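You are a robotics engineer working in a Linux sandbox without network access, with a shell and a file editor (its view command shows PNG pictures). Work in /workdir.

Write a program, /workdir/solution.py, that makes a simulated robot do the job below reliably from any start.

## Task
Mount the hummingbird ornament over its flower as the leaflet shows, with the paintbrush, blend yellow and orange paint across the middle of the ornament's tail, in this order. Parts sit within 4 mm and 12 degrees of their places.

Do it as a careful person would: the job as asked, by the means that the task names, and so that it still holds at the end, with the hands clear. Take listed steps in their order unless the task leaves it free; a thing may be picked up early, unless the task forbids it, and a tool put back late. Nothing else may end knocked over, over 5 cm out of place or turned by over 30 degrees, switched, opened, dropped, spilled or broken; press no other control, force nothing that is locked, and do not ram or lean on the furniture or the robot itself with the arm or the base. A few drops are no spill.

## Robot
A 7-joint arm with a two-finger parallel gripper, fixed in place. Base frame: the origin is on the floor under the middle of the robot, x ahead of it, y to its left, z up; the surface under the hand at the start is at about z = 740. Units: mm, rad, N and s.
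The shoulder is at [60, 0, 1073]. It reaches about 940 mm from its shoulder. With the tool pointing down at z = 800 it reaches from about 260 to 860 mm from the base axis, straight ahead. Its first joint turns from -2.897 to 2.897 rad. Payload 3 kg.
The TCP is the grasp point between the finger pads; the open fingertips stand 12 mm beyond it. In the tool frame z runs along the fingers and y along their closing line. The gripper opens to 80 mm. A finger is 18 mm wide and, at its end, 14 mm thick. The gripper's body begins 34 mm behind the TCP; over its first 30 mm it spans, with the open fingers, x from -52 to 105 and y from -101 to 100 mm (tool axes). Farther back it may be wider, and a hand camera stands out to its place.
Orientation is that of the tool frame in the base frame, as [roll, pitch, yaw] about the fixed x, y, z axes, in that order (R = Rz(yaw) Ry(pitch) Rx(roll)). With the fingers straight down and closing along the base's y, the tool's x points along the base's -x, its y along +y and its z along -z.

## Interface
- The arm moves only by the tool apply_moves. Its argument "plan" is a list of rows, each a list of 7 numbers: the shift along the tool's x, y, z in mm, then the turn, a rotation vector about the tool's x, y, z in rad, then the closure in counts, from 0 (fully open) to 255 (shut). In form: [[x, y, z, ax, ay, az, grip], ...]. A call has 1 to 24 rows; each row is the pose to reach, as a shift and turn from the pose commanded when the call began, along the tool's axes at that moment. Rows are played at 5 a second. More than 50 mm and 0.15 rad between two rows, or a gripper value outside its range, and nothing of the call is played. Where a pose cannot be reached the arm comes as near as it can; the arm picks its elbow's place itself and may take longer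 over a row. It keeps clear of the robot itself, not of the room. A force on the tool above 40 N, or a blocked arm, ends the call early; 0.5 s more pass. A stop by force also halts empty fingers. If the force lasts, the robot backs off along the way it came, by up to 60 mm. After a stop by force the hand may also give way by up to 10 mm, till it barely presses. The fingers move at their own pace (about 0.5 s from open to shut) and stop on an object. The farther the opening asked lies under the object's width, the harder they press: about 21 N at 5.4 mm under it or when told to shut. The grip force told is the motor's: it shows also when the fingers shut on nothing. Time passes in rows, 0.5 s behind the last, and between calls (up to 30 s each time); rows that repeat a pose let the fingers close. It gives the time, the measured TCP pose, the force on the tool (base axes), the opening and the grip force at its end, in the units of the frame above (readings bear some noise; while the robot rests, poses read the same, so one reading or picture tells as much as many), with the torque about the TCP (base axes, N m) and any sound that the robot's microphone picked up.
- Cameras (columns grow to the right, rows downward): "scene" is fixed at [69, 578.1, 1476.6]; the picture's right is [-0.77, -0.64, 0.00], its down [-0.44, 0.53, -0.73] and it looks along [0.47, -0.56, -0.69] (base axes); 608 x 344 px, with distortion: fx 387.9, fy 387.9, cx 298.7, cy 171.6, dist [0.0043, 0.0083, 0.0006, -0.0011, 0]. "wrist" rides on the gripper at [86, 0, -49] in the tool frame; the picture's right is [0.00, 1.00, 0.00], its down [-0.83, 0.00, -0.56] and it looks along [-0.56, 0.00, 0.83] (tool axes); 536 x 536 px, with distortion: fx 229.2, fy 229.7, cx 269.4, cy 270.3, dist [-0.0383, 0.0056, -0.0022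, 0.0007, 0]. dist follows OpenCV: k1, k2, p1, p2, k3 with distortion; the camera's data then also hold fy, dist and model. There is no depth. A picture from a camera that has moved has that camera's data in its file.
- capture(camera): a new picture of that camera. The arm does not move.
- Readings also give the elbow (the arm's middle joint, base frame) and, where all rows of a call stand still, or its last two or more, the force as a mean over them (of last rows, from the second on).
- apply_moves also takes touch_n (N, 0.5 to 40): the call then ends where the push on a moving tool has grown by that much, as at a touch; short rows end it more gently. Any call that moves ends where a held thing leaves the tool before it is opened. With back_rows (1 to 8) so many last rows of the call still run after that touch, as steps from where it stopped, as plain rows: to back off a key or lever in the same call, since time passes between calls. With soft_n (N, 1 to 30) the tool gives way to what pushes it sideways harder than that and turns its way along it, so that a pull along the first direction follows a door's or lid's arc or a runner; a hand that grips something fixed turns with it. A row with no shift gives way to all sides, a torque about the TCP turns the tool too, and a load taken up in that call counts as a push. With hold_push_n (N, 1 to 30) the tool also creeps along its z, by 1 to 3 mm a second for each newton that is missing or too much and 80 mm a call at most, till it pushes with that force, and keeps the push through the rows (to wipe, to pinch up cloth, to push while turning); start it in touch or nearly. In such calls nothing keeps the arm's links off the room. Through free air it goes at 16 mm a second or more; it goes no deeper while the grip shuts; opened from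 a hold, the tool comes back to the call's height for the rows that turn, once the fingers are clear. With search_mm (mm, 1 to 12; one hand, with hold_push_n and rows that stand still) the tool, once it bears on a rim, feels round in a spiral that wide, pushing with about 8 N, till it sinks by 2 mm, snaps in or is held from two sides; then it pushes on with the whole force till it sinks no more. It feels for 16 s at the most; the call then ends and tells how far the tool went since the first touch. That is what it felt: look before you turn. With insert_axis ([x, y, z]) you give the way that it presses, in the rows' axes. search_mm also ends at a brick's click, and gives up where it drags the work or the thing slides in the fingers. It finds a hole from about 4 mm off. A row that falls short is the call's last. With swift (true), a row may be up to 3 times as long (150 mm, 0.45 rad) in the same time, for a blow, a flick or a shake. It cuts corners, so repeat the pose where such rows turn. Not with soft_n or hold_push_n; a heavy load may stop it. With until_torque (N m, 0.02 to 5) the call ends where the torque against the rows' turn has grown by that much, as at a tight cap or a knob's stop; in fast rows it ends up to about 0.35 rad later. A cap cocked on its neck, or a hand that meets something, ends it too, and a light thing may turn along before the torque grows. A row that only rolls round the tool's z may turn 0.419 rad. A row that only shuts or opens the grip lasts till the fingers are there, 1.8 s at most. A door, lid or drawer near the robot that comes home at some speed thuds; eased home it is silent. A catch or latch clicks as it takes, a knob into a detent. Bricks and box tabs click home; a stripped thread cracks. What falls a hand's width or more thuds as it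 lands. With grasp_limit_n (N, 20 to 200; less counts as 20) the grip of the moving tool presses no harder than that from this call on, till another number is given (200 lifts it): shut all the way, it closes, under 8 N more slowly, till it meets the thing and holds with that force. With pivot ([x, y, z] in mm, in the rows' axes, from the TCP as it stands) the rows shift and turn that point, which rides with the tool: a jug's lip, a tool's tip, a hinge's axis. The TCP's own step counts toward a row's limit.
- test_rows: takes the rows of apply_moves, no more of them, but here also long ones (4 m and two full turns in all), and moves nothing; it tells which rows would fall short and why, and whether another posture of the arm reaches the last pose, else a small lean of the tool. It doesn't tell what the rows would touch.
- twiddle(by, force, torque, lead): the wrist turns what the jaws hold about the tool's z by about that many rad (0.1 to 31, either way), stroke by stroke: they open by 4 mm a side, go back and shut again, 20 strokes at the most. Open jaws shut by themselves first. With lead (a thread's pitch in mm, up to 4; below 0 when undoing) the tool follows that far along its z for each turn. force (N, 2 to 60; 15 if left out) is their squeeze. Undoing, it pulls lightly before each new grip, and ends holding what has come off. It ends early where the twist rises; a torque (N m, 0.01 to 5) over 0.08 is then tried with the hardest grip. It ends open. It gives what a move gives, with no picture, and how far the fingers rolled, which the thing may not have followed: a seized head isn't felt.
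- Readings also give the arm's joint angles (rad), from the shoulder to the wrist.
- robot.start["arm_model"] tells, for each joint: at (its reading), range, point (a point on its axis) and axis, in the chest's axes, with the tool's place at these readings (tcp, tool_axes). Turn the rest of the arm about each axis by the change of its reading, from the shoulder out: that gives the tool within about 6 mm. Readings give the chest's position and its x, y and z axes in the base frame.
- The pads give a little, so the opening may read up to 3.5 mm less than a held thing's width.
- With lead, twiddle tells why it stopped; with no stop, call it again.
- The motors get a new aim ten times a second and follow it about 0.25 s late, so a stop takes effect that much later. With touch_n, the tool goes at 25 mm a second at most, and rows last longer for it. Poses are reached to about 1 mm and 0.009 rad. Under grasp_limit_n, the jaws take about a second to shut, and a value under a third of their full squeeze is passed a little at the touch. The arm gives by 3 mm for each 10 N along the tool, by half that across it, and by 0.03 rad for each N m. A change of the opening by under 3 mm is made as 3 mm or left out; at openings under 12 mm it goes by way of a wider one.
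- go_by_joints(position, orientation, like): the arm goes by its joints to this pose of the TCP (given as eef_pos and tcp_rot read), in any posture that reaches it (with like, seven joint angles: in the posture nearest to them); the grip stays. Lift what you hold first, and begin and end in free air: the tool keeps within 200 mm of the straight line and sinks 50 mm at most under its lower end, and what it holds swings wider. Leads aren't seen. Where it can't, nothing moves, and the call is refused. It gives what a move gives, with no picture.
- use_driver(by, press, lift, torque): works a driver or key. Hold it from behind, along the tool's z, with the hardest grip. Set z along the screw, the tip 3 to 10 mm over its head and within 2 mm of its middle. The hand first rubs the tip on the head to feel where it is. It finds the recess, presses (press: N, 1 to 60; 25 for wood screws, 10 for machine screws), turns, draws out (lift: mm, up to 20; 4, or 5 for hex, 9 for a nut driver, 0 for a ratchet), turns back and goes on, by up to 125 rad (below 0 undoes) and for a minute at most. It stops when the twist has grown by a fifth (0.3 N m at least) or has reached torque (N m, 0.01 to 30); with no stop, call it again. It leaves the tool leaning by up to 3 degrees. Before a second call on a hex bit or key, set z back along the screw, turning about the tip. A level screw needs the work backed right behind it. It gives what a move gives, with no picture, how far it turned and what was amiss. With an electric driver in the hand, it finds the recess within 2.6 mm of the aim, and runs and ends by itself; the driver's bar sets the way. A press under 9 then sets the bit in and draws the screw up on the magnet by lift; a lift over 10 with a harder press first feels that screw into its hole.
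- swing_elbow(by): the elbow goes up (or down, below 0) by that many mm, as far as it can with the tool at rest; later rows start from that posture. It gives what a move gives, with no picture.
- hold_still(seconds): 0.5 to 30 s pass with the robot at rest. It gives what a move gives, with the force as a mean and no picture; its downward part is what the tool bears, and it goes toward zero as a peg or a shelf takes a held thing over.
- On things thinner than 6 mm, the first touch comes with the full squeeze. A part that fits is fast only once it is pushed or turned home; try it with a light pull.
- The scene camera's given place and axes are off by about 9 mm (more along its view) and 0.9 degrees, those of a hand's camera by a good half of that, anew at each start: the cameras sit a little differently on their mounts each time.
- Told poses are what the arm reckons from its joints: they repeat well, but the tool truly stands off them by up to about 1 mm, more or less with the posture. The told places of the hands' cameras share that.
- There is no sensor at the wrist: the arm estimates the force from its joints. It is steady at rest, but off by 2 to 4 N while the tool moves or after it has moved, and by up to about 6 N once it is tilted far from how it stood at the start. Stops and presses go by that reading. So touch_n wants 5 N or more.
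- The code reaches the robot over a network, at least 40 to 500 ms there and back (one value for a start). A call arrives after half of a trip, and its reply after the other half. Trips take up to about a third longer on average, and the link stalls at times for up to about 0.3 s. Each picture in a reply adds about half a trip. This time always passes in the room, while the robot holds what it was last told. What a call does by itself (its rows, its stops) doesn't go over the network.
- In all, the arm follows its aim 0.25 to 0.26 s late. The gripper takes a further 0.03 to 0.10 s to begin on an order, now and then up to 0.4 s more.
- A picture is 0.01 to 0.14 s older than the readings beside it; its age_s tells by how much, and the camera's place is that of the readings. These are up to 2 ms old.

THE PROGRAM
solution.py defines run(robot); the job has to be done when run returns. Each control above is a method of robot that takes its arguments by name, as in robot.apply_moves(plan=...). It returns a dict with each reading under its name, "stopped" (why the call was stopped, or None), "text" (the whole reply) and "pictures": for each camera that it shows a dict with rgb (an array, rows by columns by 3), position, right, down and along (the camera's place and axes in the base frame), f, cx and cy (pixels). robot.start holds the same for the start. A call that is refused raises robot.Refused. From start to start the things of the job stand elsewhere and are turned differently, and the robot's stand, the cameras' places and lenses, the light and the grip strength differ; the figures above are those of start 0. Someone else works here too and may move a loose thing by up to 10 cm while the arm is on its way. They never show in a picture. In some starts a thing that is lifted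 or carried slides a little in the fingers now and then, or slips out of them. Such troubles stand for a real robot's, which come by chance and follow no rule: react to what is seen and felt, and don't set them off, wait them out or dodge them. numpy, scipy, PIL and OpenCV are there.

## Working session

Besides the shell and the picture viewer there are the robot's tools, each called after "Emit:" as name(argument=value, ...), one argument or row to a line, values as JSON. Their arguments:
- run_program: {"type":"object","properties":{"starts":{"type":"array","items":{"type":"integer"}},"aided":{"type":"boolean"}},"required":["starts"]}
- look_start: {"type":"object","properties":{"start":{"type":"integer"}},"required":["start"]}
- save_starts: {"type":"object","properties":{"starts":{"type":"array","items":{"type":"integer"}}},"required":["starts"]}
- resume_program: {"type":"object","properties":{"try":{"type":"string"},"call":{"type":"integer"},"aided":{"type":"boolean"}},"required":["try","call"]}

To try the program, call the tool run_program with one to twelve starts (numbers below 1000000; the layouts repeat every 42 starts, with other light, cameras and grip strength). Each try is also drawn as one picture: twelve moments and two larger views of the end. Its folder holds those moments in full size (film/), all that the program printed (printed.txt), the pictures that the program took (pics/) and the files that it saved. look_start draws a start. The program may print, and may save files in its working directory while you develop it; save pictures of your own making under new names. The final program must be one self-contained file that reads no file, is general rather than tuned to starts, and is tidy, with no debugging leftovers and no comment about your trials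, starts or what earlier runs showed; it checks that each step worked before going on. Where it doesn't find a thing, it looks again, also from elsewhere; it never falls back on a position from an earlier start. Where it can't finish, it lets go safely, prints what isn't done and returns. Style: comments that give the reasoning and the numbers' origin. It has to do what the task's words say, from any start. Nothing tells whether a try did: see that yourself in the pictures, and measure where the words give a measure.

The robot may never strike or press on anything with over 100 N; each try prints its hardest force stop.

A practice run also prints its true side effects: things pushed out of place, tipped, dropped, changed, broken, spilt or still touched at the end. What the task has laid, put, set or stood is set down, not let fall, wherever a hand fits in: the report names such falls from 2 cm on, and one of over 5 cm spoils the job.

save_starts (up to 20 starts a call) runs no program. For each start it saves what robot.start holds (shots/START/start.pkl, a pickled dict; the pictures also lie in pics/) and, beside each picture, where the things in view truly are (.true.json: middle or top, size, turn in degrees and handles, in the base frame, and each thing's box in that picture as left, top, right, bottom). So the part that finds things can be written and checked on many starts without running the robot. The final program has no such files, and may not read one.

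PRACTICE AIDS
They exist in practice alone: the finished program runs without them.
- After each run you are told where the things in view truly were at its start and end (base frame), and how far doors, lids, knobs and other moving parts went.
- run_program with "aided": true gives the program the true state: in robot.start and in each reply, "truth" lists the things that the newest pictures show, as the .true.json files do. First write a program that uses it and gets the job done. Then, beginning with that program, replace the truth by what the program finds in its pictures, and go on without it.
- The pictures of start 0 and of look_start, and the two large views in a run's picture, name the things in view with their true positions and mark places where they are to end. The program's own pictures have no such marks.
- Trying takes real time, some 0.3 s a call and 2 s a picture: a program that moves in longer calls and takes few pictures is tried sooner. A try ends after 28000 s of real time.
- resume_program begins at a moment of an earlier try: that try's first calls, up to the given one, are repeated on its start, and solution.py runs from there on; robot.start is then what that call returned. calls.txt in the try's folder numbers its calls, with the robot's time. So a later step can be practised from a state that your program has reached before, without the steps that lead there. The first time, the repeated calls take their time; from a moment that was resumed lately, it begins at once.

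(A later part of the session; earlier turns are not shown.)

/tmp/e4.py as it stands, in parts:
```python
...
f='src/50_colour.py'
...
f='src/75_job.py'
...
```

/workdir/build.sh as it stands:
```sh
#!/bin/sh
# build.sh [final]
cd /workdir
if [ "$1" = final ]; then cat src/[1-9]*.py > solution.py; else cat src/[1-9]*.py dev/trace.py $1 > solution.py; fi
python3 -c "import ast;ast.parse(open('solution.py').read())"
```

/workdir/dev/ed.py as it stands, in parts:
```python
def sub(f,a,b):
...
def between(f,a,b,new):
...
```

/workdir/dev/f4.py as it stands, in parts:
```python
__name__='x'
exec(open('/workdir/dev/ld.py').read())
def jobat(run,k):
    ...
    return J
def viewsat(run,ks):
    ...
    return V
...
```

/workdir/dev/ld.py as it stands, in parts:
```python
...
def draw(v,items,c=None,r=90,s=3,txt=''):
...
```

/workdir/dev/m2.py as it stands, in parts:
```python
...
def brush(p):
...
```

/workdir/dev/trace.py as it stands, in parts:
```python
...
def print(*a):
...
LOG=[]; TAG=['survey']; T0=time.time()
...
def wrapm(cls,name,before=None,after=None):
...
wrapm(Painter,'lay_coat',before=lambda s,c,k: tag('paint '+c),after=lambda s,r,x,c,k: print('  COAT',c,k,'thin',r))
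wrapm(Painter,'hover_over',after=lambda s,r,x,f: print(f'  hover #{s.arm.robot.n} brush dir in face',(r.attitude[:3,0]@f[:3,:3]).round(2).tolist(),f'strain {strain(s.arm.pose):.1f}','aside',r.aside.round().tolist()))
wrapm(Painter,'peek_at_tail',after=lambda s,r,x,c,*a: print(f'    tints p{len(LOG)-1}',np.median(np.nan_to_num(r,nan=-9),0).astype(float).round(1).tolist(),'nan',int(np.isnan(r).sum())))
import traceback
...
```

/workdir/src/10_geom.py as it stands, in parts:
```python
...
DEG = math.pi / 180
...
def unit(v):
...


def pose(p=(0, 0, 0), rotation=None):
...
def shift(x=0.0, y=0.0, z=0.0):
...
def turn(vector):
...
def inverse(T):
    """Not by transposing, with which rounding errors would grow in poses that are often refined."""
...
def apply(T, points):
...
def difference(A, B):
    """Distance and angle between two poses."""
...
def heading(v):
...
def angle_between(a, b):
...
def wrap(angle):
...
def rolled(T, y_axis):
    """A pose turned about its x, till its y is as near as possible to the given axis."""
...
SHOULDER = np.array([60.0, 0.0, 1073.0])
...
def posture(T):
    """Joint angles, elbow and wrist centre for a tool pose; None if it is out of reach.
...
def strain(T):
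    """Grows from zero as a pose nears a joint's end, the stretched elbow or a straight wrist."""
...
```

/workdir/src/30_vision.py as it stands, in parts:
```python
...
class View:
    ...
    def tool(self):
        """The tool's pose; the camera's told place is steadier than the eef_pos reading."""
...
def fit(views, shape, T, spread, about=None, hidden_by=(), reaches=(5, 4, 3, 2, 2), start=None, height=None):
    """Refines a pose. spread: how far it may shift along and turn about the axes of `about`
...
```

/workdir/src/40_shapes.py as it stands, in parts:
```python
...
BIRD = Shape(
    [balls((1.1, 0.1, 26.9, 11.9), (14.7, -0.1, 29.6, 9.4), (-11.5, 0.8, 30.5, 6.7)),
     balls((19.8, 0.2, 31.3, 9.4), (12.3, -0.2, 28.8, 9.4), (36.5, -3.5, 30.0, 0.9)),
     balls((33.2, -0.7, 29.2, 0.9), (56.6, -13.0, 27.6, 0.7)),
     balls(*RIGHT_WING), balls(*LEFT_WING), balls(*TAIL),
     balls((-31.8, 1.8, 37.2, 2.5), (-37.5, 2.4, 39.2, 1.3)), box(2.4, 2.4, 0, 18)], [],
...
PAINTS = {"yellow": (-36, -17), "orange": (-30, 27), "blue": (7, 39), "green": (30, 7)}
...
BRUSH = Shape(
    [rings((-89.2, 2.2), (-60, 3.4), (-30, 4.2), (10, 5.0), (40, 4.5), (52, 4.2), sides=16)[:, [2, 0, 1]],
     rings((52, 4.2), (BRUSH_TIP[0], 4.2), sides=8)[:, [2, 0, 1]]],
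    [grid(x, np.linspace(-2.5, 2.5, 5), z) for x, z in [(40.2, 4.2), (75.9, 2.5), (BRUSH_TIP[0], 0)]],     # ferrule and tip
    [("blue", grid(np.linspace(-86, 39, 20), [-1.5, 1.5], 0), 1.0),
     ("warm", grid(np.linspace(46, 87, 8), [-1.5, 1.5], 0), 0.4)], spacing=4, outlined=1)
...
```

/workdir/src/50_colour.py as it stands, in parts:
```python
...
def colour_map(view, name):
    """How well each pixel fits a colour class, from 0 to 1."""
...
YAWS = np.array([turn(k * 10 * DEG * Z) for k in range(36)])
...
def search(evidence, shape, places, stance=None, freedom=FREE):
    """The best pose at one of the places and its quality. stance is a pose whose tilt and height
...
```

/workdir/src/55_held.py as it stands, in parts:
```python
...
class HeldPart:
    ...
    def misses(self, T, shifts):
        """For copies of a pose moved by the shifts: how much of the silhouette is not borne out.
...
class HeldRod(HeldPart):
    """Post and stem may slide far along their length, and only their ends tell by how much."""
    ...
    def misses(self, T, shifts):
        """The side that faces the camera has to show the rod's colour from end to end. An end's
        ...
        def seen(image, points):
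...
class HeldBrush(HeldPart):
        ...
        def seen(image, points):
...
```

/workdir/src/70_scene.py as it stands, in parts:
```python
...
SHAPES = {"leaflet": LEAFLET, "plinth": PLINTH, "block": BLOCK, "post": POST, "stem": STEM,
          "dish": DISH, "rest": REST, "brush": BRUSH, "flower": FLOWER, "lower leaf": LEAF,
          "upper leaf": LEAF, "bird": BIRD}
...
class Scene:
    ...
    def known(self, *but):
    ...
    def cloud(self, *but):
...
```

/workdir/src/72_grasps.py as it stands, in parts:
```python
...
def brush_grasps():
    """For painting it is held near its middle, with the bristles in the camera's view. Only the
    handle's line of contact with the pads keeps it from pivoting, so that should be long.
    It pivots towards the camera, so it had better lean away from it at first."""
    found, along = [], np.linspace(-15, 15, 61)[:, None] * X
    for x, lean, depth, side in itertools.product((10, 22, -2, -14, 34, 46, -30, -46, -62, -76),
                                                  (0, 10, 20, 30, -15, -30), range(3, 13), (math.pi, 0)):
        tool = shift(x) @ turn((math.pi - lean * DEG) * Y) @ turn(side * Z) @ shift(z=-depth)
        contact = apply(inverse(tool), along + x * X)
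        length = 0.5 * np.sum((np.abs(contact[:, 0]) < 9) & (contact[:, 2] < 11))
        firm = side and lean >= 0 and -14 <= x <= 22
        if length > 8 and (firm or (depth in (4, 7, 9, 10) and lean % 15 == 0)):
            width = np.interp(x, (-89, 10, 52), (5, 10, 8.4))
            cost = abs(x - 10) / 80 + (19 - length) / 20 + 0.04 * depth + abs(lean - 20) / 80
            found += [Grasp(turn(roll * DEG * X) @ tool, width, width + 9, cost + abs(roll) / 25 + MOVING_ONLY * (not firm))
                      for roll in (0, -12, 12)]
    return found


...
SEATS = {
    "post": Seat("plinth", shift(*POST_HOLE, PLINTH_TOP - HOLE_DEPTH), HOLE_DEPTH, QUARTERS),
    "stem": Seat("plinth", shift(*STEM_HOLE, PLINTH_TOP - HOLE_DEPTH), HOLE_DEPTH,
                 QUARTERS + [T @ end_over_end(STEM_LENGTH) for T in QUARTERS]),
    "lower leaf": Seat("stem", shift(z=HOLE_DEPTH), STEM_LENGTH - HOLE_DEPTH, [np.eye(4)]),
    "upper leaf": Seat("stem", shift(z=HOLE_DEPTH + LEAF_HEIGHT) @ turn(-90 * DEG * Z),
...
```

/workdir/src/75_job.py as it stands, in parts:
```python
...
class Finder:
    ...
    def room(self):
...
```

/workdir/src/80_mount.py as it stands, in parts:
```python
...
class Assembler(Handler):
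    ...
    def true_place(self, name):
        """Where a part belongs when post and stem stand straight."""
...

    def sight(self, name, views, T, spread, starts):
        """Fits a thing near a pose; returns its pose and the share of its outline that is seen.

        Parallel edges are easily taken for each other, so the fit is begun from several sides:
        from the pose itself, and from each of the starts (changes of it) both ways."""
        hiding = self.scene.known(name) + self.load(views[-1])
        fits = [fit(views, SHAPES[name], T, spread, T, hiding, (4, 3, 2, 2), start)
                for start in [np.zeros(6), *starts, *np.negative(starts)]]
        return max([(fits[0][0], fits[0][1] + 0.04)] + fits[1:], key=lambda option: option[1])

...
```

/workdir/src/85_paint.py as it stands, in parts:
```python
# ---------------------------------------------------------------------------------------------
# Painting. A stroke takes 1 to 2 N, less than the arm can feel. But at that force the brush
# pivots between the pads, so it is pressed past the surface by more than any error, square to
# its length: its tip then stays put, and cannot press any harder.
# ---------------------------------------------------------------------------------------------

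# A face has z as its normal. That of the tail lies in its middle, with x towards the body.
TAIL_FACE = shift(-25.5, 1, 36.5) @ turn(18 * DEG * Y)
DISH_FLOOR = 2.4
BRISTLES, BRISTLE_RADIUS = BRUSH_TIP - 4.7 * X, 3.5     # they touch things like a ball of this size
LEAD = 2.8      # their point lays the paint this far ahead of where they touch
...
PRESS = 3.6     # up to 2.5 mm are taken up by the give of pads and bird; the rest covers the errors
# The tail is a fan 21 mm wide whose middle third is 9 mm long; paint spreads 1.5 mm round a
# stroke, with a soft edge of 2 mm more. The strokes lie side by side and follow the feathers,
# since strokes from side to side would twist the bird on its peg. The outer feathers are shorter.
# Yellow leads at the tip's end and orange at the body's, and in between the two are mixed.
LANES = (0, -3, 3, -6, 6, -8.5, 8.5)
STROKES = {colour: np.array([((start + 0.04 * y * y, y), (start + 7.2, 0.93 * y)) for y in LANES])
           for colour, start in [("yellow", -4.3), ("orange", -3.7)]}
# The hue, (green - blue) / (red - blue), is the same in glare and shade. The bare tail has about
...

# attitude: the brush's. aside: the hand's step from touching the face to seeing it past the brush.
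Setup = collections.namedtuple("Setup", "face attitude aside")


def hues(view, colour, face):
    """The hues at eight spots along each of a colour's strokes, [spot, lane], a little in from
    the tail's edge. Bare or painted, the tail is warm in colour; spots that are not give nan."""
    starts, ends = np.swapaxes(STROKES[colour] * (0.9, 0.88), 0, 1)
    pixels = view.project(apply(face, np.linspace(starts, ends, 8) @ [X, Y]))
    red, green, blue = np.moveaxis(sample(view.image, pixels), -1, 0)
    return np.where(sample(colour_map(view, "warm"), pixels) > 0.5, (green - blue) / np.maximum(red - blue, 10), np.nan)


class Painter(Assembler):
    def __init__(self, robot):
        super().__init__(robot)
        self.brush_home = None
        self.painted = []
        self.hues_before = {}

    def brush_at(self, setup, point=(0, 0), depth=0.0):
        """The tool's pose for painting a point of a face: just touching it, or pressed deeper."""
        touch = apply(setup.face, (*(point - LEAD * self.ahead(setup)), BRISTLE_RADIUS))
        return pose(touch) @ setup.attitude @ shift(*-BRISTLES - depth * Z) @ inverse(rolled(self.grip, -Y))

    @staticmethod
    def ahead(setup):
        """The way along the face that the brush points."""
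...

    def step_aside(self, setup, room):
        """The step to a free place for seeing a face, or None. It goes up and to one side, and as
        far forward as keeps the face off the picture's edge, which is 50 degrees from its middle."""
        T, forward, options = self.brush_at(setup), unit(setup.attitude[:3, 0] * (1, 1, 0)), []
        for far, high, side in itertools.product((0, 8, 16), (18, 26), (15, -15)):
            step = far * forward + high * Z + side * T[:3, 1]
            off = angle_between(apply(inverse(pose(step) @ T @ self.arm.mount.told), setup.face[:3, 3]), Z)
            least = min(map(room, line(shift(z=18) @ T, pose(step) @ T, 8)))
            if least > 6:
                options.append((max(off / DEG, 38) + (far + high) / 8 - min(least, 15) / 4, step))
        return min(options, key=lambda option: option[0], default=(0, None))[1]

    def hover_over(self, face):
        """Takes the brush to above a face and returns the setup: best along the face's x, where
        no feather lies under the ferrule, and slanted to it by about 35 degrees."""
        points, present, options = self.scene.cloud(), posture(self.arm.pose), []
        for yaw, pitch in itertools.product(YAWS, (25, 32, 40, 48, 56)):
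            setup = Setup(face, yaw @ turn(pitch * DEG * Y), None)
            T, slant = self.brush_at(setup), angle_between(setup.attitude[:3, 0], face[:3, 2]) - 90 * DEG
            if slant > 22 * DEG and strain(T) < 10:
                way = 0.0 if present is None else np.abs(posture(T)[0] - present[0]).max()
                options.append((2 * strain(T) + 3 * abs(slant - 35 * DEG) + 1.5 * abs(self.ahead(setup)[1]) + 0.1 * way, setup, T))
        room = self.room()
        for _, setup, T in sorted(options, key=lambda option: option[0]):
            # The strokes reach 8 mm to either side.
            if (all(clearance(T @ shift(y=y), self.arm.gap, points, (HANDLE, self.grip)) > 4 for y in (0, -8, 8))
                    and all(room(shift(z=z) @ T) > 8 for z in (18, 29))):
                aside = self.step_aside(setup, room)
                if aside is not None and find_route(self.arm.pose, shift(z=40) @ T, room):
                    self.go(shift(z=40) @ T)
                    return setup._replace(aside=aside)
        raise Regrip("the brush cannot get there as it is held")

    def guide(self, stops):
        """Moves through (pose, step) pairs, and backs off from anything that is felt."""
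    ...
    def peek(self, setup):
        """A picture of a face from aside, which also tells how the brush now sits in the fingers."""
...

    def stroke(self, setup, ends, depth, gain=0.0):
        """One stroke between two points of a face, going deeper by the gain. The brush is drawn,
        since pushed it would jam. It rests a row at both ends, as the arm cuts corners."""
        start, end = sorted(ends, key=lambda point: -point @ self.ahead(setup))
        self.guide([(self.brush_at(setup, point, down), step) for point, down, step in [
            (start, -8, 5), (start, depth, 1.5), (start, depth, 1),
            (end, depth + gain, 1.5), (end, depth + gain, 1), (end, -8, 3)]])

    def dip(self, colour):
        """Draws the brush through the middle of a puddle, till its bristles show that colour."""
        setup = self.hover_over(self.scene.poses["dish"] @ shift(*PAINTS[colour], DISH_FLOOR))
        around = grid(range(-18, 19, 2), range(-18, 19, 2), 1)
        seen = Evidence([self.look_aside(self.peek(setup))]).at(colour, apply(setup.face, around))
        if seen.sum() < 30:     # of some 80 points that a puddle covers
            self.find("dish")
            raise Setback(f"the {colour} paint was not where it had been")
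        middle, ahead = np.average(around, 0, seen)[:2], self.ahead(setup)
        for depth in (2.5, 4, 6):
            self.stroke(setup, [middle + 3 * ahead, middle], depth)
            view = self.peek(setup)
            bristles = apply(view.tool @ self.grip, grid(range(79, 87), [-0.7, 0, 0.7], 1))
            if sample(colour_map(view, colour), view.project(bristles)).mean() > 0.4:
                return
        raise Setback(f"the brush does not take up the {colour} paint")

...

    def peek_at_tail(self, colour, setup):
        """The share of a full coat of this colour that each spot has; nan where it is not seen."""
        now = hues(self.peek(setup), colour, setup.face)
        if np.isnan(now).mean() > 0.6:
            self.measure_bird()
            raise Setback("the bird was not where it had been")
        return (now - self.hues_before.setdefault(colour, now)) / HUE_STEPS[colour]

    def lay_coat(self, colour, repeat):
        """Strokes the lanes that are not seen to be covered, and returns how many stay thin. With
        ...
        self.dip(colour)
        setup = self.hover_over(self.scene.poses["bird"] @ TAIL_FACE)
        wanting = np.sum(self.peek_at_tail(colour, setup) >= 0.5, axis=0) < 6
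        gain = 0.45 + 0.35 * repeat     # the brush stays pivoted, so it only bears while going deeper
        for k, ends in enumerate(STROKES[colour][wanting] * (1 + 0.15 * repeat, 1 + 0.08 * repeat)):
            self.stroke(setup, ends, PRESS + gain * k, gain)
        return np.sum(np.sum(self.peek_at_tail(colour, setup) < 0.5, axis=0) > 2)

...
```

```bash
cd /workdir; cat dev/ed.py; cat > dev/h1.py <<'E'
exec(open('/workdir/dev/f4.py').read())
for run in sys.argv[1:]:
    tr=open(f'runs/{run}/trace.txt').read(); ks=[int(k) for k in re.findall(r'tints p(\d+)',tr)][:8]
    V=viewsat(run,ks); t0=None
    for k,v in zip(ks,V):
        l=v.l; sc=Scene([69,578,1476]); sc.poses=dict(l['poses']); T=sc.poses['bird']; foot=sc.poses['plinth']@SEATS['post'].place
        hid=sc.known('bird')+[(BRUSH,v.tool@l['grip'])]
        st=0.04*np.eye(6)[3:5]
        fits=[fit([v],BIRD,T,(0.3,0.3,0.3,0.03,0.03,0.05),foot,hid,(4,3,2,2),s) for s in [np.zeros(6),*st,*-st]]
        F,q=max([(fits[0][0],fits[0][1]+0.04)]+fits[1:],key=lambda o:o[1])
        t=[x for x in v.truth if x['name']=='hummingbird ornament'][0]; t0=t0 or t
        R=sc.poses['plinth'][:3,:3]
        print(run[-4:],k,f'q{q:.2f}',[round(f[1],2) for f in fits],'tail move',(((F-T)@TAIL_FACE)[:3,3]@R).round(1),'mid move',((apply(F,BIRD.middle)-apply(T,BIRD.middle))@R).round(1),'true',((np.array(t['centre'])-t0['centre'])@R).round(0),'yaw',round(wrap(heading(F[:3,0])-heading(T[:3,0]))/DEG,1),round(t['yaw']-t0['yaw'],1))
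E
for r in 028_start164 028_start95 028_start130 028_start75 028_start133; do python3 dev/h1.py $r; done
```

```text
def sub(f,a,b):
    f='/workdir/'+f; s=open(f).read(); assert s.count(a)==1,(f,a,s.count(a)); open(f,'w').write(s.replace(a,b))
def between(f,a,b,new):
    f='/workdir/'+f; s=open(f).read(); i=s.index(a); j=s.index(b,i) if b else len(s); open(f,'w').write(s[:i]+new+s[j:])
t164 75 q0.73 [np.float64(0.69), np.float64(0.3), np.float64(0.37), np.float64(0.3), np.float64(0.31)] tail move [ 0.5  0.1 -0. ] mid move [ 0.5  0.1 -0.2] true [0. 0. 0.] yaw -0.0 0.0
t164 76 q0.46 [np.float64(0.2), np.float64(0.29), np.float64(0.46), np.float64(0.3), np.float64(0.17)] tail move [ 5.4 -0.1  1. ] mid move [ 5.2 -0.1 -0.7] true [ 5. -1.  0.] yaw 0.0 0.0
t164 79 q0.54 [np.float64(0.21), np.float64(0.28), np.float64(0.54), np.float64(0.3), np.float64(0.19)] tail move [ 6.2 -0.1  1.1] mid move [ 6.   0.2 -0.9] true [ 5. -1.  0.] yaw 0.4 0.0
t164 80 q0.74 [np.float64(0.25), np.float64(0.3), np.float64(0.74), np.float64(0.27), np.float64(0.23)] tail move [6.4 0.5 1.3] mid move [ 6.2 -0.3 -0.7] true [ 5. -1.  0.] yaw -1.3 -1.0
t164 83 q0.69 [np.float64(0.2), np.float64(0.23), np.float64(0.69), np.float64(0.27), np.float64(0.15)] tail move [6.4 0.7 1.5] mid move [ 6.2 -0.1 -0.5] true [ 5. -1.  0.] yaw -1.2 -1.0
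t164 84 q0.34 [np.float64(0.25), np.float64(0.29), np.float64(0.34), np.float64(0.26), np.float64(0.19)] tail move [4.8 0.7 1.1] mid move [ 4.6 -0.1 -0.4] true [ 5. -1.  0.] yaw -1.3 -4.0
t164 87 q0.37 [np.float64(0.23), np.float64(0.29), np.float64(0.37), np.float64(0.24), np.float64(0.21)] tail move [4.5 0.3 1.2] mid move [ 4.4 -0.  -0.2] true [ 5. -1.  0.] yaw -0.5 -4.0
t164 88 q0.34 [np.float64(0.3), np.float64(0.26), np.float64(0.33), np.float64(0.27), np.float64(0.26)] tail move [-0.4 -0.4 -0.2] mid move [-0.4 -0.5 -0.1] true [-0. -1.  0.] yaw -0.1 -5.0
t130 85 q0.67 [np.float64(0.63), np.float64(0.26), np.float64(0.27), np.float64(0.27), np.float64(0.17)] tail move [-0.1 -0.2  0.1] mid move [-0.1 -0.5  0.1] true [0. 0. 0.] yaw -0.4 0.0
t130 86 q0.66 [np.float64(0.62), np.float64(0.25), np.float64(0.33), np.float64(0.3), np.float64(0.19)] tail move [ 0.3 -0.5  0.1] mid move [ 0.3 -0.3  0. ] true [0. 0. 0.] yaw 0.4 1.0
t130 89 q0.67 [np.float64(0.63), np.float64(0.2), np.float64(0.3), np.float64(0.28), np.float64(0.15)] tail move [-0.1 -0.8 -0.2] mid move [-0.1 -0.5 -0.1] true [0. 0. 0.] yaw 0.5 1.0
t130 90 q0.66 [np.float64(0.62), np.float64(0.2), np.float64(0.29), np.float64(0.28), np.float64(0.15)] tail move [-0.1 -0.6 -0.2] mid move [-0.1 -0.4 -0.1] true [0. 0. 0.] yaw 0.3 1.0
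t130 93 q0.64 [np.float64(0.6), np.float64(0.22), np.float64(0.3), np.float64(0.29), np.float64(0.15)] tail move [-0.1 -0.4 -0.1] mid move [-0.1 -0.3 -0. ] true [0. 0. 0.] yaw 0.3 1.0
t130 94 q0.63 [np.float64(0.59), np.float64(0.26), np.float64(0.33), np.float64(0.29), np.float64(0.13)] tail move [-0.  -0.6 -0.2] mid move [-0.  -0.5 -0.1] true [0. 0. 0.] yaw 0.1 1.0
rt75 79 q0.59 [np.float64(0.55), np.float64(0.25), np.float64(0.27), np.float64(0.29), np.float64(0.15)] tail move [-0.1 -0.   0.2] mid move [-0.1  0.5  0.2] true [0. 0. 0.] yaw 1.0 0.0
rt75 80 q0.60 [np.float64(0.56), np.float64(0.21), np.float64(0.26), np.float64(0.21), np.float64(0.26)] tail move [-0.5  0.2 -0. ] mid move [-0.5  0.2  0.1] true [0. 0. 0.] yaw -0.1 0.0
rt75 83 q0.55 [np.float64(0.51), np.float64(0.16), np.float64(0.3), np.float64(0.19), np.float64(0.19)] tail move [-0.4  0.2 -0. ] mid move [-0.4  0.7  0.1] true [0. 0. 0.] yaw 0.8 0.0
rt75 84 q0.54 [np.float64(0.5), np.float64(0.19), np.float64(0.32), np.float64(0.17), np.float64(0.18)] tail move [-0.2  0.3  0.3] mid move [-0.2  1.1  0.3] true [0. 0. 0.] yaw 1.3 -1.0
rt75 87 q0.42 [np.float64(0.38), np.float64(0.13), np.float64(0.3), np.float64(0.19), np.float64(0.19)] tail move [-0.3  0.3 -0.1] mid move [-0.4  1.7 -0. ] true [0. 0. 0.] yaw 2.3 -1.0
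rt75 88 q0.60 [np.float64(0.56), np.float64(0.17), np.float64(0.33), np.float64(0.19), np.float64(0.13)] tail move [-0.3  0.1  0.2] mid move [-0.3  0.6  0.3] true [0. 0. 0.] yaw 1.0 -1.0
t133 103 q0.69 [np.float64(0.65), np.float64(0.3), np.float64(0.31), np.float64(0.36), np.float64(0.3)] tail move [ 0.2  0.4 -0.2] mid move [ 0.2  0.3 -0.2] true [0. 0. 0.] yaw -0.2 0.0
t133 104 q0.69 [np.float64(0.65), np.float64(0.29), np.float64(0.4), np.float64(0.31), np.float64(0.31)] tail move [-0.3  0.7 -0.4] mid move [-0.3  0.6 -0.3] true [-1. -0.  0.] yaw -0.1 0.0
t133 107 q0.69 [np.float64(0.65), np.float64(0.27), np.float64(0.35), np.float64(0.29), np.float64(0.29)] tail move [-0.2  0.6 -0.2] mid move [-0.2  0.5 -0.1] true [-1. -0.  0.] yaw -0.2 0.0
t133 108 q0.66 [np.float64(0.62), np.float64(0.25), np.float64(0.37), np.float64(0.3), np.float64(0.29)] tail move [-0.   0.6 -0.1] mid move [-0.   0.4 -0.1] true [-1. -0.  0.] yaw -0.2 0.0
```

```bash
cd /workdir; cat > dev/e40.py <<'E'
exec(open('/workdir/dev/ed.py').read())
f='src/85_paint.py'
between(f,'# Painting. A stroke takes','# A face has z','''# Painting. A stroke takes 1 to 2 N, less than the arm can feel. But at that force the brush
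# pivots between the pads, or the post leans in its hole. So the brush is pressed past the surface
# by more than any error, and still cannot press any harder.
# ---------------------------------------------------------------------------------------------

''')
between(f,'# The tail is a fan','LANES =','''# The tail is a fan 21 mm wide whose middle third is 9 mm long; paint spreads 1.5 mm round a
# stroke, with a soft edge of 2 mm more. The strokes lie side by side and follow the feathers,
# since strokes from side to side would twist the bird on its peg. They run towards the tip: leant
# that way, the post comes back by the bird's weight, leant forward it would stay so.
# The outer feathers are shorter. Yellow leads at the tip's end and orange at the body's, and in
# between the two are mixed.
''')
sub(f,'''STROKES = {colour: np.array([((start + 0.04 * y * y, y), (start + 7.2, 0.93 * y)) for y in LANES])
           for colour, start in [("yellow", -4.3), ("orange", -3.7)]}''','''STROKES = {colour: np.array([((end + 7.2, 0.93 * y), (end + 0.04 * y * y, y)) for y in LANES])
           for colour, end in [("yellow", -4.3), ("orange", -3.7)]}''')
between(f,'# attitude: the brush','def hues','''# attitude: the brush's. aside: the hand's step from touching the face to seeing it past the brush.
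Setup = collections.namedtuple("Setup", "face attitude aside")


def ahead_of(setup):
    """The way along the face that the brush points."""
    return unit((setup.attitude[:3, 0] @ setup.face[:3, :3])[:2])


def slant_of(setup):
    return angle_between(setup.attitude[:3, 0], setup.face[:3, 2]) - 90 * DEG


def dipping_cost(setup):
    return 3 * abs(slant_of(setup) - 35 * DEG)


def stroking_cost(setup):
    """Best is a brush that points at the body and is drawn. One that points at the tip has to be
    pushed, and to stand steeper, so that its ferrule clears the bird's back. What pivots or points
    across the feathers twists the bird."""
    along, across = ahead_of(setup)
    cost = dipping_cost(setup) if along > 0 else 3.5 + 8 * abs(slant_of(setup) - 54 * DEG)
    return cost + 1.5 * abs(across) + 3 * abs(setup.attitude[:3, 2] @ setup.face[:3, 1]) + 10 * (abs(across) > 0.7)


''')
between(f,'    def brush_at','    def step_aside','''    def brush_at(self, setup, point=(0, 0)):
        """The tool's pose with the brush just touching a face, for painting a point of it."""
        touch = apply(setup.face, (*(point - LEAD * ahead_of(setup)), BRISTLE_RADIUS))
        return pose(touch) @ setup.attitude @ shift(*-BRISTLES) @ inverse(rolled(self.grip, -Y))

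''')
between(f,'    def hover_over','        room = self.room()\n        for _, setup','''    def hover_over(self, face, cost):
        """Takes the brush to above a face, and returns the setup that suits the cost and the arm best."""
        points, present, options = self.scene.cloud(), posture(self.arm.pose), []
        for yaw, pitch, roll in itertools.product(YAWS, (25, 32, 36, 40, 48, 56), (0, -12, 12)):
            setup = Setup(face, yaw @ turn(pitch * DEG * Y) @ turn(roll * DEG * X), None)
            T = self.brush_at(setup)
            if slant_of(setup) > 21 * DEG and strain(T) < 10:
                way = 0.0 if present is None else np.abs(posture(T)[0] - present[0]).max()
                options.append((cost(setup) + 2 * strain(T) + abs(roll) / 50 + 0.1 * way, setup, T))
''')
between(f,'    def stroke(','    def dip','''    def stroke(self, setup, start, end, depth, gain=0.0):
        """One stroke between two points of a face, going deeper by the gain. It rests a row at both
        ends, as the arm cuts corners. A drawn brush is pressed square to its length, so that its tip
        stays put; a pushed one square to the face, so that it never pulls against the stroke."""
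        drawn = (end - start) @ ahead_of(setup) < 0
        out = setup.attitude[:3, 2] if drawn else 0.7 * setup.face[:3, 2]
        self.guide([(pose(-down * out) @ self.brush_at(setup, point), step) for point, down, step in [
            (start, -9, 5), (start, depth, 1.5), (start, depth, 1),
            (end, depth + gain, 1.5), (end, depth + gain, 1), (end, -9, 3)]])

''')
sub(f,'shift(*PAINTS[colour], DISH_FLOOR))','shift(*PAINTS[colour], DISH_FLOOR), dipping_cost)')
sub(f,'''        middle, ahead = np.average(around, 0, seen)[:2], self.ahead(setup)
''','''        middle = np.average(around, 0, seen)[:2]
''')
sub(f,'self.stroke(setup, [middle + 3 * ahead, middle], depth)','self.stroke(setup, middle + 3 * ahead_of(setup), middle, depth)')
between(f,'    def peek_at_tail','        if np.isnan(now)','''    def tail(self):
        return self.scene.poses["bird"] @ TAIL_FACE

    def peek_at_tail(self, colour, setup):
        """The share of a full coat of this colour that each spot has; nan where it is not seen.
        The tail's own tip is yellow, so a bird left leaning must not be taken for a painted one."""
        view = self.peek(setup)
        T, support = self.sight("bird", [view], self.scene.poses["bird"], (0.3, 0.3, 0.3, 0.04, 0.04, 0.06),
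                                0.05 * np.eye(6)[3:], self.true_place("post"))
        if support > 0.45 and difference(T @ TAIL_FACE, self.tail())[0] > 1.5:
            self.scene.poses["bird"] = T
        now = hues(view, colour, self.tail())
''')
sub(f,'self.hover_over(self.scene.poses["bird"] @ TAIL_FACE)','self.hover_over(self.tail(), stroking_cost)')
sub(f,'''        for k, ends in enumerate(STROKES[colour][wanting] * (1 + 0.15 * repeat, 1 + 0.08 * repeat)):
            self.stroke(setup, ends, PRESS + gain * k, gain)''','''        for k, (start, end) in enumerate(STROKES[colour][wanting] * (1 + 0.15 * repeat, 1 + 0.08 * repeat)):
            self.stroke(setup._replace(face=self.tail()), start, end, PRESS + gain * k, gain)''')
f='src/80_mount.py'
sub(f,'def sight(self, name, views, T, spread, starts):','def sight(self, name, views, T, spread, starts, about=None):')
sub(f,'fit(views, SHAPES[name], T, spread, T, hiding,','fit(views, SHAPES[name], T, spread, T if about is None else about, hiding,')
f='src/72_grasps.py'
sub(f,'abs(lean - 20) / 80','abs(lean - 25) / 35')
sub(f,'''    It pivots towards the camera, so it had better lean away from it at first."""''','''    Leaning away from the camera, it needs less tilt of the hand, and has room to pivot."""''')
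f='dev/trace.py'
sub(f,"after=lambda s,r,x,f: print(f'  hover #{s.arm.robot.n} brush dir in face',(r.attitude[:3,0]@f[:3,:3]).round(2).tolist(),","after=lambda s,r,x,f,c: print(f'  hover #{s.arm.robot.n} {c.__name__[:4]} {c(r):.1f} brush dir in face',(r.attitude[:3,0]@f[:3,:3]).round(2).tolist(),'side',round(r.attitude[:3,2]@f[:3,1],2),")
sub(f,"wrapm(Painter,'peek_at_tail',after=lambda s,r,x,c,*a: print(f'    tints p{len(LOG)-1}',","wrapm(Painter,'peek_at_tail',before=lambda s,*a: s.tail(),after=lambda s,r,x,c,*a: print(f'    tints p{len(LOG)-1}','MOVED' if difference(x,s.tail())[0] else '',")
E
python3 dev/e40.py; ./build.sh; grep -n "ahead(" src/85_paint.py; grep -n "YAWS =" src/*.py
cat > dev/h2.py <<'E'
exec(open('/workdir/dev/f4.py').read())
import time
for run in sys.argv[1:]:
    tr=open(f'runs/{run}/trace.txt').read(); m=re.search(r'tints p(\d+)',tr)
    if not m: continue
    k=int(m.group(1)); J=jobat(run,k); J.go=lambda T:None
    s=run+' h%d'%round(wrap(heading(J.tail()[:3,0])-heading(J.tail()[:3,3]-SHOULDER))/DEG)
    for lean in (0,10,20,30):
        J.held='brush'; J.grip=inverse(shift(10)@turn((math.pi-lean*DEG)*Y)@turn(math.pi*Z)@shift(z=-9)); t=time.time()
        try:
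            r=J.hover_over(J.tail(),stroking_cost); a=ahead_of(r)
            s+=f" | {math.degrees(math.atan2(a[1],a[0])):4.0f} sl{slant_of(r)/DEG:.0f} sd{r.attitude[:3,2]@r.face[:3,1]:.2f} st{strain(J.brush_at(r)):.1f} {time.time()-t:.0f}s"
        except Setback: s+=' | none'
    print(s)
E
python3 dev/h2.py $(cd runs; ls -d 02[5-8]_*)
```

```text
src/50_colour.py:115:YAWS = np.array([turn(k * 10 * DEG * Z) for k in range(36)])Traceback (most recent call last):
  File "/workdir/dev/h2.py", line 4, in <module>
    tr=open(f'runs/{run}/trace.txt').read(); m=re.search(r'tints p(\d+)',tr)
       ~~~~^^^^^^^^^^^^^^^^^^^^^^^^^
FileNotFoundError: [Errno 2] No such file or directory: 'runs/025_start44/trace.txt'
```

```bash
cd /workdir; python3 dev/h2.py $(cd runs; for r in 02[1-8]_*; do [ -f $r/trace.txt ] && [ -f $r/log.pkl ] && echo $r; done) 2>&1 | tail -40
```

```text
027_start56 h125 |   16 sl23 sd0.02 st0.5 1s |   -0 sl22 sd0.00 st0.2 0s |   -0 sl30 sd0.00 st0.1 0s |   -0 sl38 sd-0.00 st0.0 0s
027_start73 h-3 |   -3 sl38 sd-0.07 st0.0 0s |   -3 sl38 sd-0.07 st0.0 0s |   -3 sl38 sd-0.07 st0.0 0s |   -3 sl38 sd-0.07 st0.0 0s
027_start74 h97 |   22 sl24 sd0.09 st0.2 0s |   14 sl23 sd-0.02 st0.0 0s |   13 sl31 sd0.01 st0.0 0s |    5 sl31 sd0.08 st0.0 0s
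027_start78 h83 |  -13 sl39 sd-0.05 st0.9 0s |   36 sl23 sd0.24 st0.1 0s |   18 sl24 sd0.05 st0.3 0s |   18 sl24 sd0.05 st0.0 0s
027_start82 h13 |    1 sl37 sd0.02 st0.1 0s |    1 sl37 sd0.02 st0.1 0s |    1 sl37 sd0.02 st0.1 0s |    1 sl37 sd0.02 st0.1 0s
027_start95 h-172 |   24 sl21 sd0.30 st0.1 0s |   -1 sl23 sd0.21 st0.1 0s |   -1 sl23 sd0.00 st0.0 0s |   -2 sl31 sd0.00 st0.0 0s
028_start130 h-143 |    0 sl38 sd0.02 st0.2 0s |    0 sl38 sd0.02 st0.3 0s |   -7 sl39 sd0.08 st0.2 0s |    1 sl22 sd0.02 st0.1 0s
028_start133 h79 |   42 sl23 sd0.29 st0.2 0s |   32 sl25 sd0.22 st0.1 0s |   16 sl23 sd-0.00 st0.2 0s |   16 sl23 sd-0.00 st0.0 0s
028_start164 h171 |   35 sl23 sd0.54 st0.1 0s |   -7 sl31 sd-0.32 st0.4 1s |    0 sl23 sd-0.20 st0.1 0s |    0 sl23 sd0.01 st0.0 0s
028_start165 h-134 |    3 sl31 sd0.06 st0.1 0s |    3 sl31 sd0.06 st0.1 0s |    3 sl31 sd0.06 st0.0 0s |    3 sl31 sd0.06 st0.0 0s
028_start75 h-29 |    1 sl39 sd0.01 st0.0 0s |    1 sl39 sd0.01 st0.0 0s |    1 sl39 sd0.01 st0.0 0s |    1 sl39 sd0.01 st0.0 0s
```

```bash
cd /workdir; sed -i 's/else 3.5 + 8 \* abs/else 2.5 + 8 * abs/' src/85_paint.py; ./build.sh; cat dev/r2s.sh; cat dev/r3.py; cat dev/v3.py; sed -n '/insert post/,/PUT DOWN/p' runs/028_start165/trace.txt | cut -c1-150 | head -50
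```

```text
(python3 dev/r2.py p 0 > dev/o0.txt & python3 dev/r2.py p 1 > dev/o1.txt; wait)
python3 - <<'F'
import re,numpy as np
rows=sorted(open('dev/o0.txt').read().splitlines()+open('dev/o1.txt').read().splitlines()); n=0; E=[];Tp=[];Q=[]
for r in rows:
    p=r.split('|'); a=re.findall(r'-?\d+\.\d*',p[0].split('new')[1]); q,dx,dz,rot=map(float,a[:4]); tips=[list(map(float,re.findall(r'-?\d+\.\d*',x))) for x in p[1:]]
    E.append((dx,dz,rot)); Tp+=tips; Q.append(q)
    if abs(dx)>1.5 or abs(dz)>1.5 or abs(rot)>2 or q<0.88 or any(abs(t[1])>2 or abs(t[2])>2.5 for t in tips): print(r[5:175]); n+=1
print(n,len(rows),np.percentile(np.abs(E),[50,90],axis=0).round(1),np.percentile(np.abs(Tp),[50,90],axis=0).round(1),np.percentile(Q,[0,5,50]))
F
exec(open('/workdir/dev/ld.py').read())
R=pickle.load(open('dev/rods.pkl','rb')); ims=[];ms=[]
for spec in sys.argv[1:]:
    a,k=spec.split(':'); l=[x for x in R if x['run'].endswith('t'+a) and x['k']==int(k)][0]
    m=Mount(l['told']); m.error=l['error']; m.calibrated=True; m.table_colour=l['colour']
    v=View(l['pic'],m,l['last']['finger_gap']); sh=SHAPES[l['held']]
    g,q=HeldRod(v,sh,l['first'],[(SHAPES[a],T) for a,T in l['poses'].items()]).fit()
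    im=draw(v,[(sh,v.tool@g)],c=(268,365),r=171,s=2.2,txt='')[:,290:-290].copy(); cv2.putText(im,spec,(4,740),0,0.6,(0,0,255)); ims.append(im)
    own=np.max([colour_map(v,n) for n,_,w in sh.patches if w>0.25],0)
    v.rgb=(255*np.dstack([own,colour_map(v,'shade'),1-v.unhidden()])).astype(np.uint8)
    ms.append(draw(v,[],c=(268,365),r=171,s=1.1,txt='')[:,102:-102])
a=np.hstack(ims); b=np.hstack(ms); cv2.imwrite('dev/a.png',np.vstack([a,cv2.resize(b,(a.shape[1],b.shape[0]))]))
exec(open('/workdir/dev/ld.py').read())
# v3 run idx,idx,... [radius scale cols]: logged pictures with the overlay of what the program believed just after each
def load2(run):
    L=pickle.load(open('runs/'+run+'/log.pkl','rb')); V=[]
    for k,l in enumerate(L):
        n=L[min(k+1,len(L)-1)]; m=Mount(L[-1]['told']); m.error=L[-1]['error']; m.calibrated=True; m.table_colour=V[0].mount.table_colour if V else L[-1].get('colour')
        v=View(l['pic'],m,l['last']['finger_gap']); v.tag=l['tag']; v.truth=l.get('truth'); v.last=l['last']; v.l=l; v.n=n
        if not V: chroma(v)
        V.append(v)
    return V
if __name__=='__main__':
    V=load2(sys.argv[1]); ims=[]; r=int(sys.argv[3]) if len(sys.argv)>3 else 200; s=float(sys.argv[4]) if len(sys.argv)>4 else 1.2
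    for k in sys.argv[2].split(','):
        raw=k.endswith('r'); k=int(k.rstrip('r')); v=V[k]
        n=v.n if v.n['held']==v.l['held'] else v.l
        items=[(SHAPES[a],T) for a,T in n['poses'].items() if a!='leaflet' and apply(inverse(v.camera),T[:3,3])[2]>30]
        if n['held']: items=[(SHAPES[n['held']],v.tool@n['grip'])]+items
        ims.append(draw(v,[] if raw else items,c=(268,int(sys.argv[6]) if len(sys.argv)>6 else 300),r=r,s=s,txt=f'{k} {v.tag}'))
    mont(ims,'dev/a.png',int(sys.argv[5]) if len(sys.argv)>5 else 3,1)
  insert post #37 [(0.0, 0)]
    grip p16 q0.86 [-2.1, -6.8] 6.0 truth d[-0.3, 0.7, 7.3] yaw-125.0 tilt0 z[804.0, 895.0] 
    grip p17 q0.82 [-0.2, -0.4] 0.3 truth d[0.4, 0.4, 6.8] yaw-124.0 tilt6 z[770.0, 861.0] 
    grip p18 q0.85 [-0.1, 0.2] 0.3 truth d[0.5, 0.6, 7.3] yaw-125.0 tilt7 z[764.0, 855.0] 
    try #46 [0.0, 0.0] rim 6.6
    grip p19 q0.90 [-0.1, -0.2] 0.2 truth d[0.8, 1.0, 7.0] yaw-125.0 tilt7 z[762.0, 854.0] 
    grip p20 q0.87 [-0.3, 0.5] -0.5 truth d[-0.2, 0.6, 6.3] yaw-125.0 tilt7 z[771.0, 862.0] 
    grip p21 q0.88 [-0.0, -0.2] 0.4 truth d[0.8, 0.4, 7.3] yaw-125.0 tilt7 z[765.0, 856.0] 
    try #53 [0.0, 0.0] rim 6.1
    grip p22 q0.88 [-0.1, -0.1] 0.3 truth d[0.6, 0.2, 7.4] yaw-125.0 tilt7 z[762.0, 853.0] 
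    try #56 [-0.5, -0.6] rim 6.2
    grip p23 q0.85 [-0.1, -0.0] 0.1 truth d[0.3, 0.8, 6.6] yaw-125.0 tilt7 z[762.0, 853.0] 
    try #59 [0.5, 0.6] rim 6.4
    grip p24 q0.89 [-0.2, 0.0] -0.0 truth d[-0.1, 0.0, 6.5] yaw-125.0 tilt7 z[762.0, 853.0] 
    try #62 [0.6, -0.5] rim 6.2
    grip p25 q0.88 [-0.1, -0.0] 0.1 truth d[0.8, -0.0, 6.9] yaw-125.0 tilt8 z[761.0, 853.0] 
    try #65 [-0.6, 0.5] rim 6.5
    grip p26 q0.88 [-0.2, 0.4] -0.2 truth d[0.1, 0.6, 6.2] yaw-124.0 tilt8 z[762.0, 853.0] 
    grip p27 q0.89 [-0.2, 0.4] -0.3 truth d[-0.2, -0.5, 5.8] yaw-124.0 tilt8 z[771.0, 862.0] 
    grip p28 q0.87 [0.1, -0.2] 0.4 truth d[-0.3, 0.3, 5.9] yaw-125.0 tilt7 z[765.0, 856.0] 
    try #72 [0.2, -1.1] rim 5.6
    grip p29 q0.89 [-0.2, -0.0] 0.0 truth d[0.2, -0.3, 6.7] yaw-125.0 tilt7 z[762.0, 853.0] 
    try #75 [-1.1, -0.2] rim 5.9
    grip p30 q0.91 [-0.2, 0.2] -0.2 truth d[-0.1, -0.6, 6.6] yaw-125.0 tilt8 z[762.0, 853.0] 
    try #78 [1.1, 0.2] rim 5.3
    grip p31 q0.97 [-0.3, 0.5] -1.0 truth d[0.4, -0.6, 5.4] yaw-125.0 tilt9 z[761.0, 852.0] 
    try #81 [-0.2, 1.1] rim 4.9
    grip p32 q0.88 [-0.0, 0.1] -0.2 truth d[-0.2, -0.1, 5.3] yaw-125.0 tilt8 z[761.0, 852.0] 
    try #84 [-0.9, -1.3] rim 4.7
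    grip p33 q0.83 [-0.0, 4.4] -3.0 truth d[-1.7, -1.4, 1.0] yaw-125.0 tilt7 z[761.0, 852.0] 
    try #87 [0.9, 1.3] rim 0.8
    grip p34 q0.85 [-0.3, -4.6] 4.5 truth d[0.2, 0.4, 4.9] yaw-125.0 tilt5 z[762.0, 853.0] 
    try #90 [-0.3, -1.8] rim 5.2
    grip p35 q0.95 [-0.4, -0.3] -1.0 truth d[-0.5, -0.4, 5.8] yaw-125.0 tilt9 z[762.0, 854.0] 
    try #93 [-1.6, -0.8] rim 5.7
    grip p36 q0.91 [-0.1, 0.2] -0.3 truth d[0.3, -0.3, 5.9] yaw-125.0 tilt8 z[762.0, 853.0] 
  PUT DOWN post #95 [-150.0, 425.0, 740.0] [0.0, 0.0, 30.0]
  insert post #116 [(0.0, 0)]
    grip p43 q0.99 [-0.3, 0.4] -0.3 truth d[0.2, 1.1, 0.2] yaw-35.0 tilt0 z[805.0, 895.0] 
    grip p44 q0.99 [-0.2, 0.0] 0.1 truth d[0.3, 0.4, -0.2] yaw-35.0 tilt1 z[777.0, 867.0] 
    grip p45 q0.99 [-0.1, 0.0] 0.3 truth d[-0.3, 0.0, 0.2] yaw-35.0 tilt1 z[772.0, 862.0] 
    try #125 [0.0, 0.0] rim -5.0
    grip p46 q0.99 [-0.1, 0.0] 0.1 truth d[-0.2, 0.4, 0.1] yaw-35.0 tilt0 z[763.0, 853.0] 
    grip p47 q0.99 [-0.1, 0.0] 0.0 truth d[-0.2, 0.4, -0.0] yaw-35.0 tilt0 z[772.0, 862.0] 
    try #130 [0.0, 0.0] rim -0.7
    grip p48 q0.99 [-0.1, 0.0] 0.1 truth d[-0.3, -0.2, -0.6] yaw-35.0 tilt0 z[763.0, 853.0] 
    try #132 [-0.5, -0.7] IN
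    home at -0.0 F0.8
    sight post p49 0.93 [-0.36, 0.18, -0.56] [1.1, 0.1, 0.1] truth d[0.2, 0.5, -0.6] yaw-35.0 tilt0 z[744.0, 834.0]
      off 0.9 1.1
```

```bash
cd /workdir; cat dev/r2.py; ls dev/r1.py && cat dev/r1.py; cat > dev/h3.py <<'E'
exec(open('/workdir/dev/f4.py').read())
run,k=sys.argv[1],int(sys.argv[2]); v=viewsat(run,[k])[0]; l=v.l; sh=SHAPES[l['held']]
H=HeldRod(v,sh,l['grip'],[(SHAPES[a],T) for a,T in l['poses'].items()]); g,q=H.fit(); T0=v.tool@l['grip']
a=draw(v,[(sh,T0)],c=(268,330),r=205,s=2.0,txt='')[:,260:-260]; b=draw(v,[(sh,v.tool@g)],c=(268,330),r=205,s=2.0,txt='')[:,260:-260]
r=draw(v,[],c=(268,330),r=205,s=2.0,txt='')[:,260:-260]
print(H.misses(T0,(0,0,0)),H.misses(v.tool@g,(0,0,0)),q)
v.rgb=(255*np.dstack([H.hue,colour_map(v,'shade'),H.only_own])).astype(np.uint8)
c=draw(v,[],c=(268,330),r=205,s=2.0,txt='')[:,260:-260]
cv2.imwrite('dev/a.png',np.hstack([r,a,b,c]))
E
python3 dev/h3.py 028_start165 16
```

```text
exec(open('/workdir/dev/ld.py').read())
R=pickle.load(open('dev/rods.pkl','rb')); rng=np.random.default_rng(1)
TN={'post':'oak post','stem':'flower stem'}
mode=sys.argv[1]; part=int(sys.argv[2]); bad=0
for i,l in enumerate(R):
    if i%2!=part: continue
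    m=Mount(l['told']); m.error=l['error']; m.calibrated=True; m.table_colour=l['colour']
    v=View(l['pic'],m,l['last']['finger_gap']); sh=SHAPES[l['held']]; known=[(SHAPES[a],T) for a,T in l['poses'].items()]
    t=[x for x in l['truth'] if x['name']==TN[l['held']]]; P=[x for x in l['truth'] if x['name']=='slate plinth']
    def err(g):
        if not t: return np.zeros(3)
        d=apply(v.tool@g,sh.middle)-t[0]['centre']
        if P: d[:2]-=(apply(l['poses']['plinth'],PLINTH.middle)-P[0]['centre'])[:2]
        return d@v.tool[:3,:3]
    def ch(g,g0): d=g@inverse(g0); return f"{d[0,3]:5.1f}{d[2,3]:5.1f}{rotvec(d)[1]/DEG:5.1f}"
    g0=l['first']; g,q=HeldRod(v,sh,g0,known).fit()
    s=f"{l['run']:9s}{l['k']:3d} {l['held']} prior{err(g0)[[0,2]].round(1)} new q{q:.2f} {ch(g,g0)} e{err(g)[[0,2]].round(1)} tilt {angle_between((v.tool@g)[:3,2],Z)/DEG:.0f}/{t[0]['tilt'] if t else -1}"
    if mode=='p':
        for _ in range(2):
            x=np.array([rng.normal()*1.5,0,rng.uniform(-8,18),0,rng.normal()*0.08,0])
            pads=HeldRod(v,sh,g,known).pads; pads=inverse(v.tool)@pads
            g1=pads@twist(x)@inverse(pads)@g; g2,q2=HeldRod(v,sh,g1,known).fit()
            tip=np.array([0,0,0 if (v.tool@g)[2,2]>0 else sh.corners[:,2].max()]); d=apply(g2,tip)-apply(g,tip)
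            s+=f" | {x[2]:3.0f} q{q2:.2f} tip{d[0]:5.1f}{d[2]:5.1f} {rotvec(g2@inverse(g))[1]/DEG:4.1f}"
    print(s,flush=True)
dev/r1.py
# extracts pictures of held rods
import sys,pickle,glob
out=[]
for run in sorted(glob.glob('runs/02[2-7]*')):
    try: L=pickle.load(open(run+'/log.pkl','rb'))
    except Exception as e: print(run,e); continue
    if 'colour' not in L[-1]: print(run,'no colour'); 
    seen={}
    for k,l in enumerate(L):
        if l['held'] in('post','stem') and l['tag'].startswith('insert'):
            fresh=L[k-1]['held']!=l['held']
            if fresh: seen[l['held']]=(0,l['grip'])
            if l['held'] not in seen: continue
            n,g=seen[l['held']]; seen[l['held']]=(n+1,g)
            if n<3: out.append(dict(l,run=run[5:],k=k,first=g,told=L[-1]['told'],error=L[-1]['error'],colour=L[-1].get('colour'),fixtures=None))
    print(run,len(out)); del L
pickle.dump(out,open('dev/rods.pkl','wb'))
[-8.83] [-17.11] 0.8631719994865008
```

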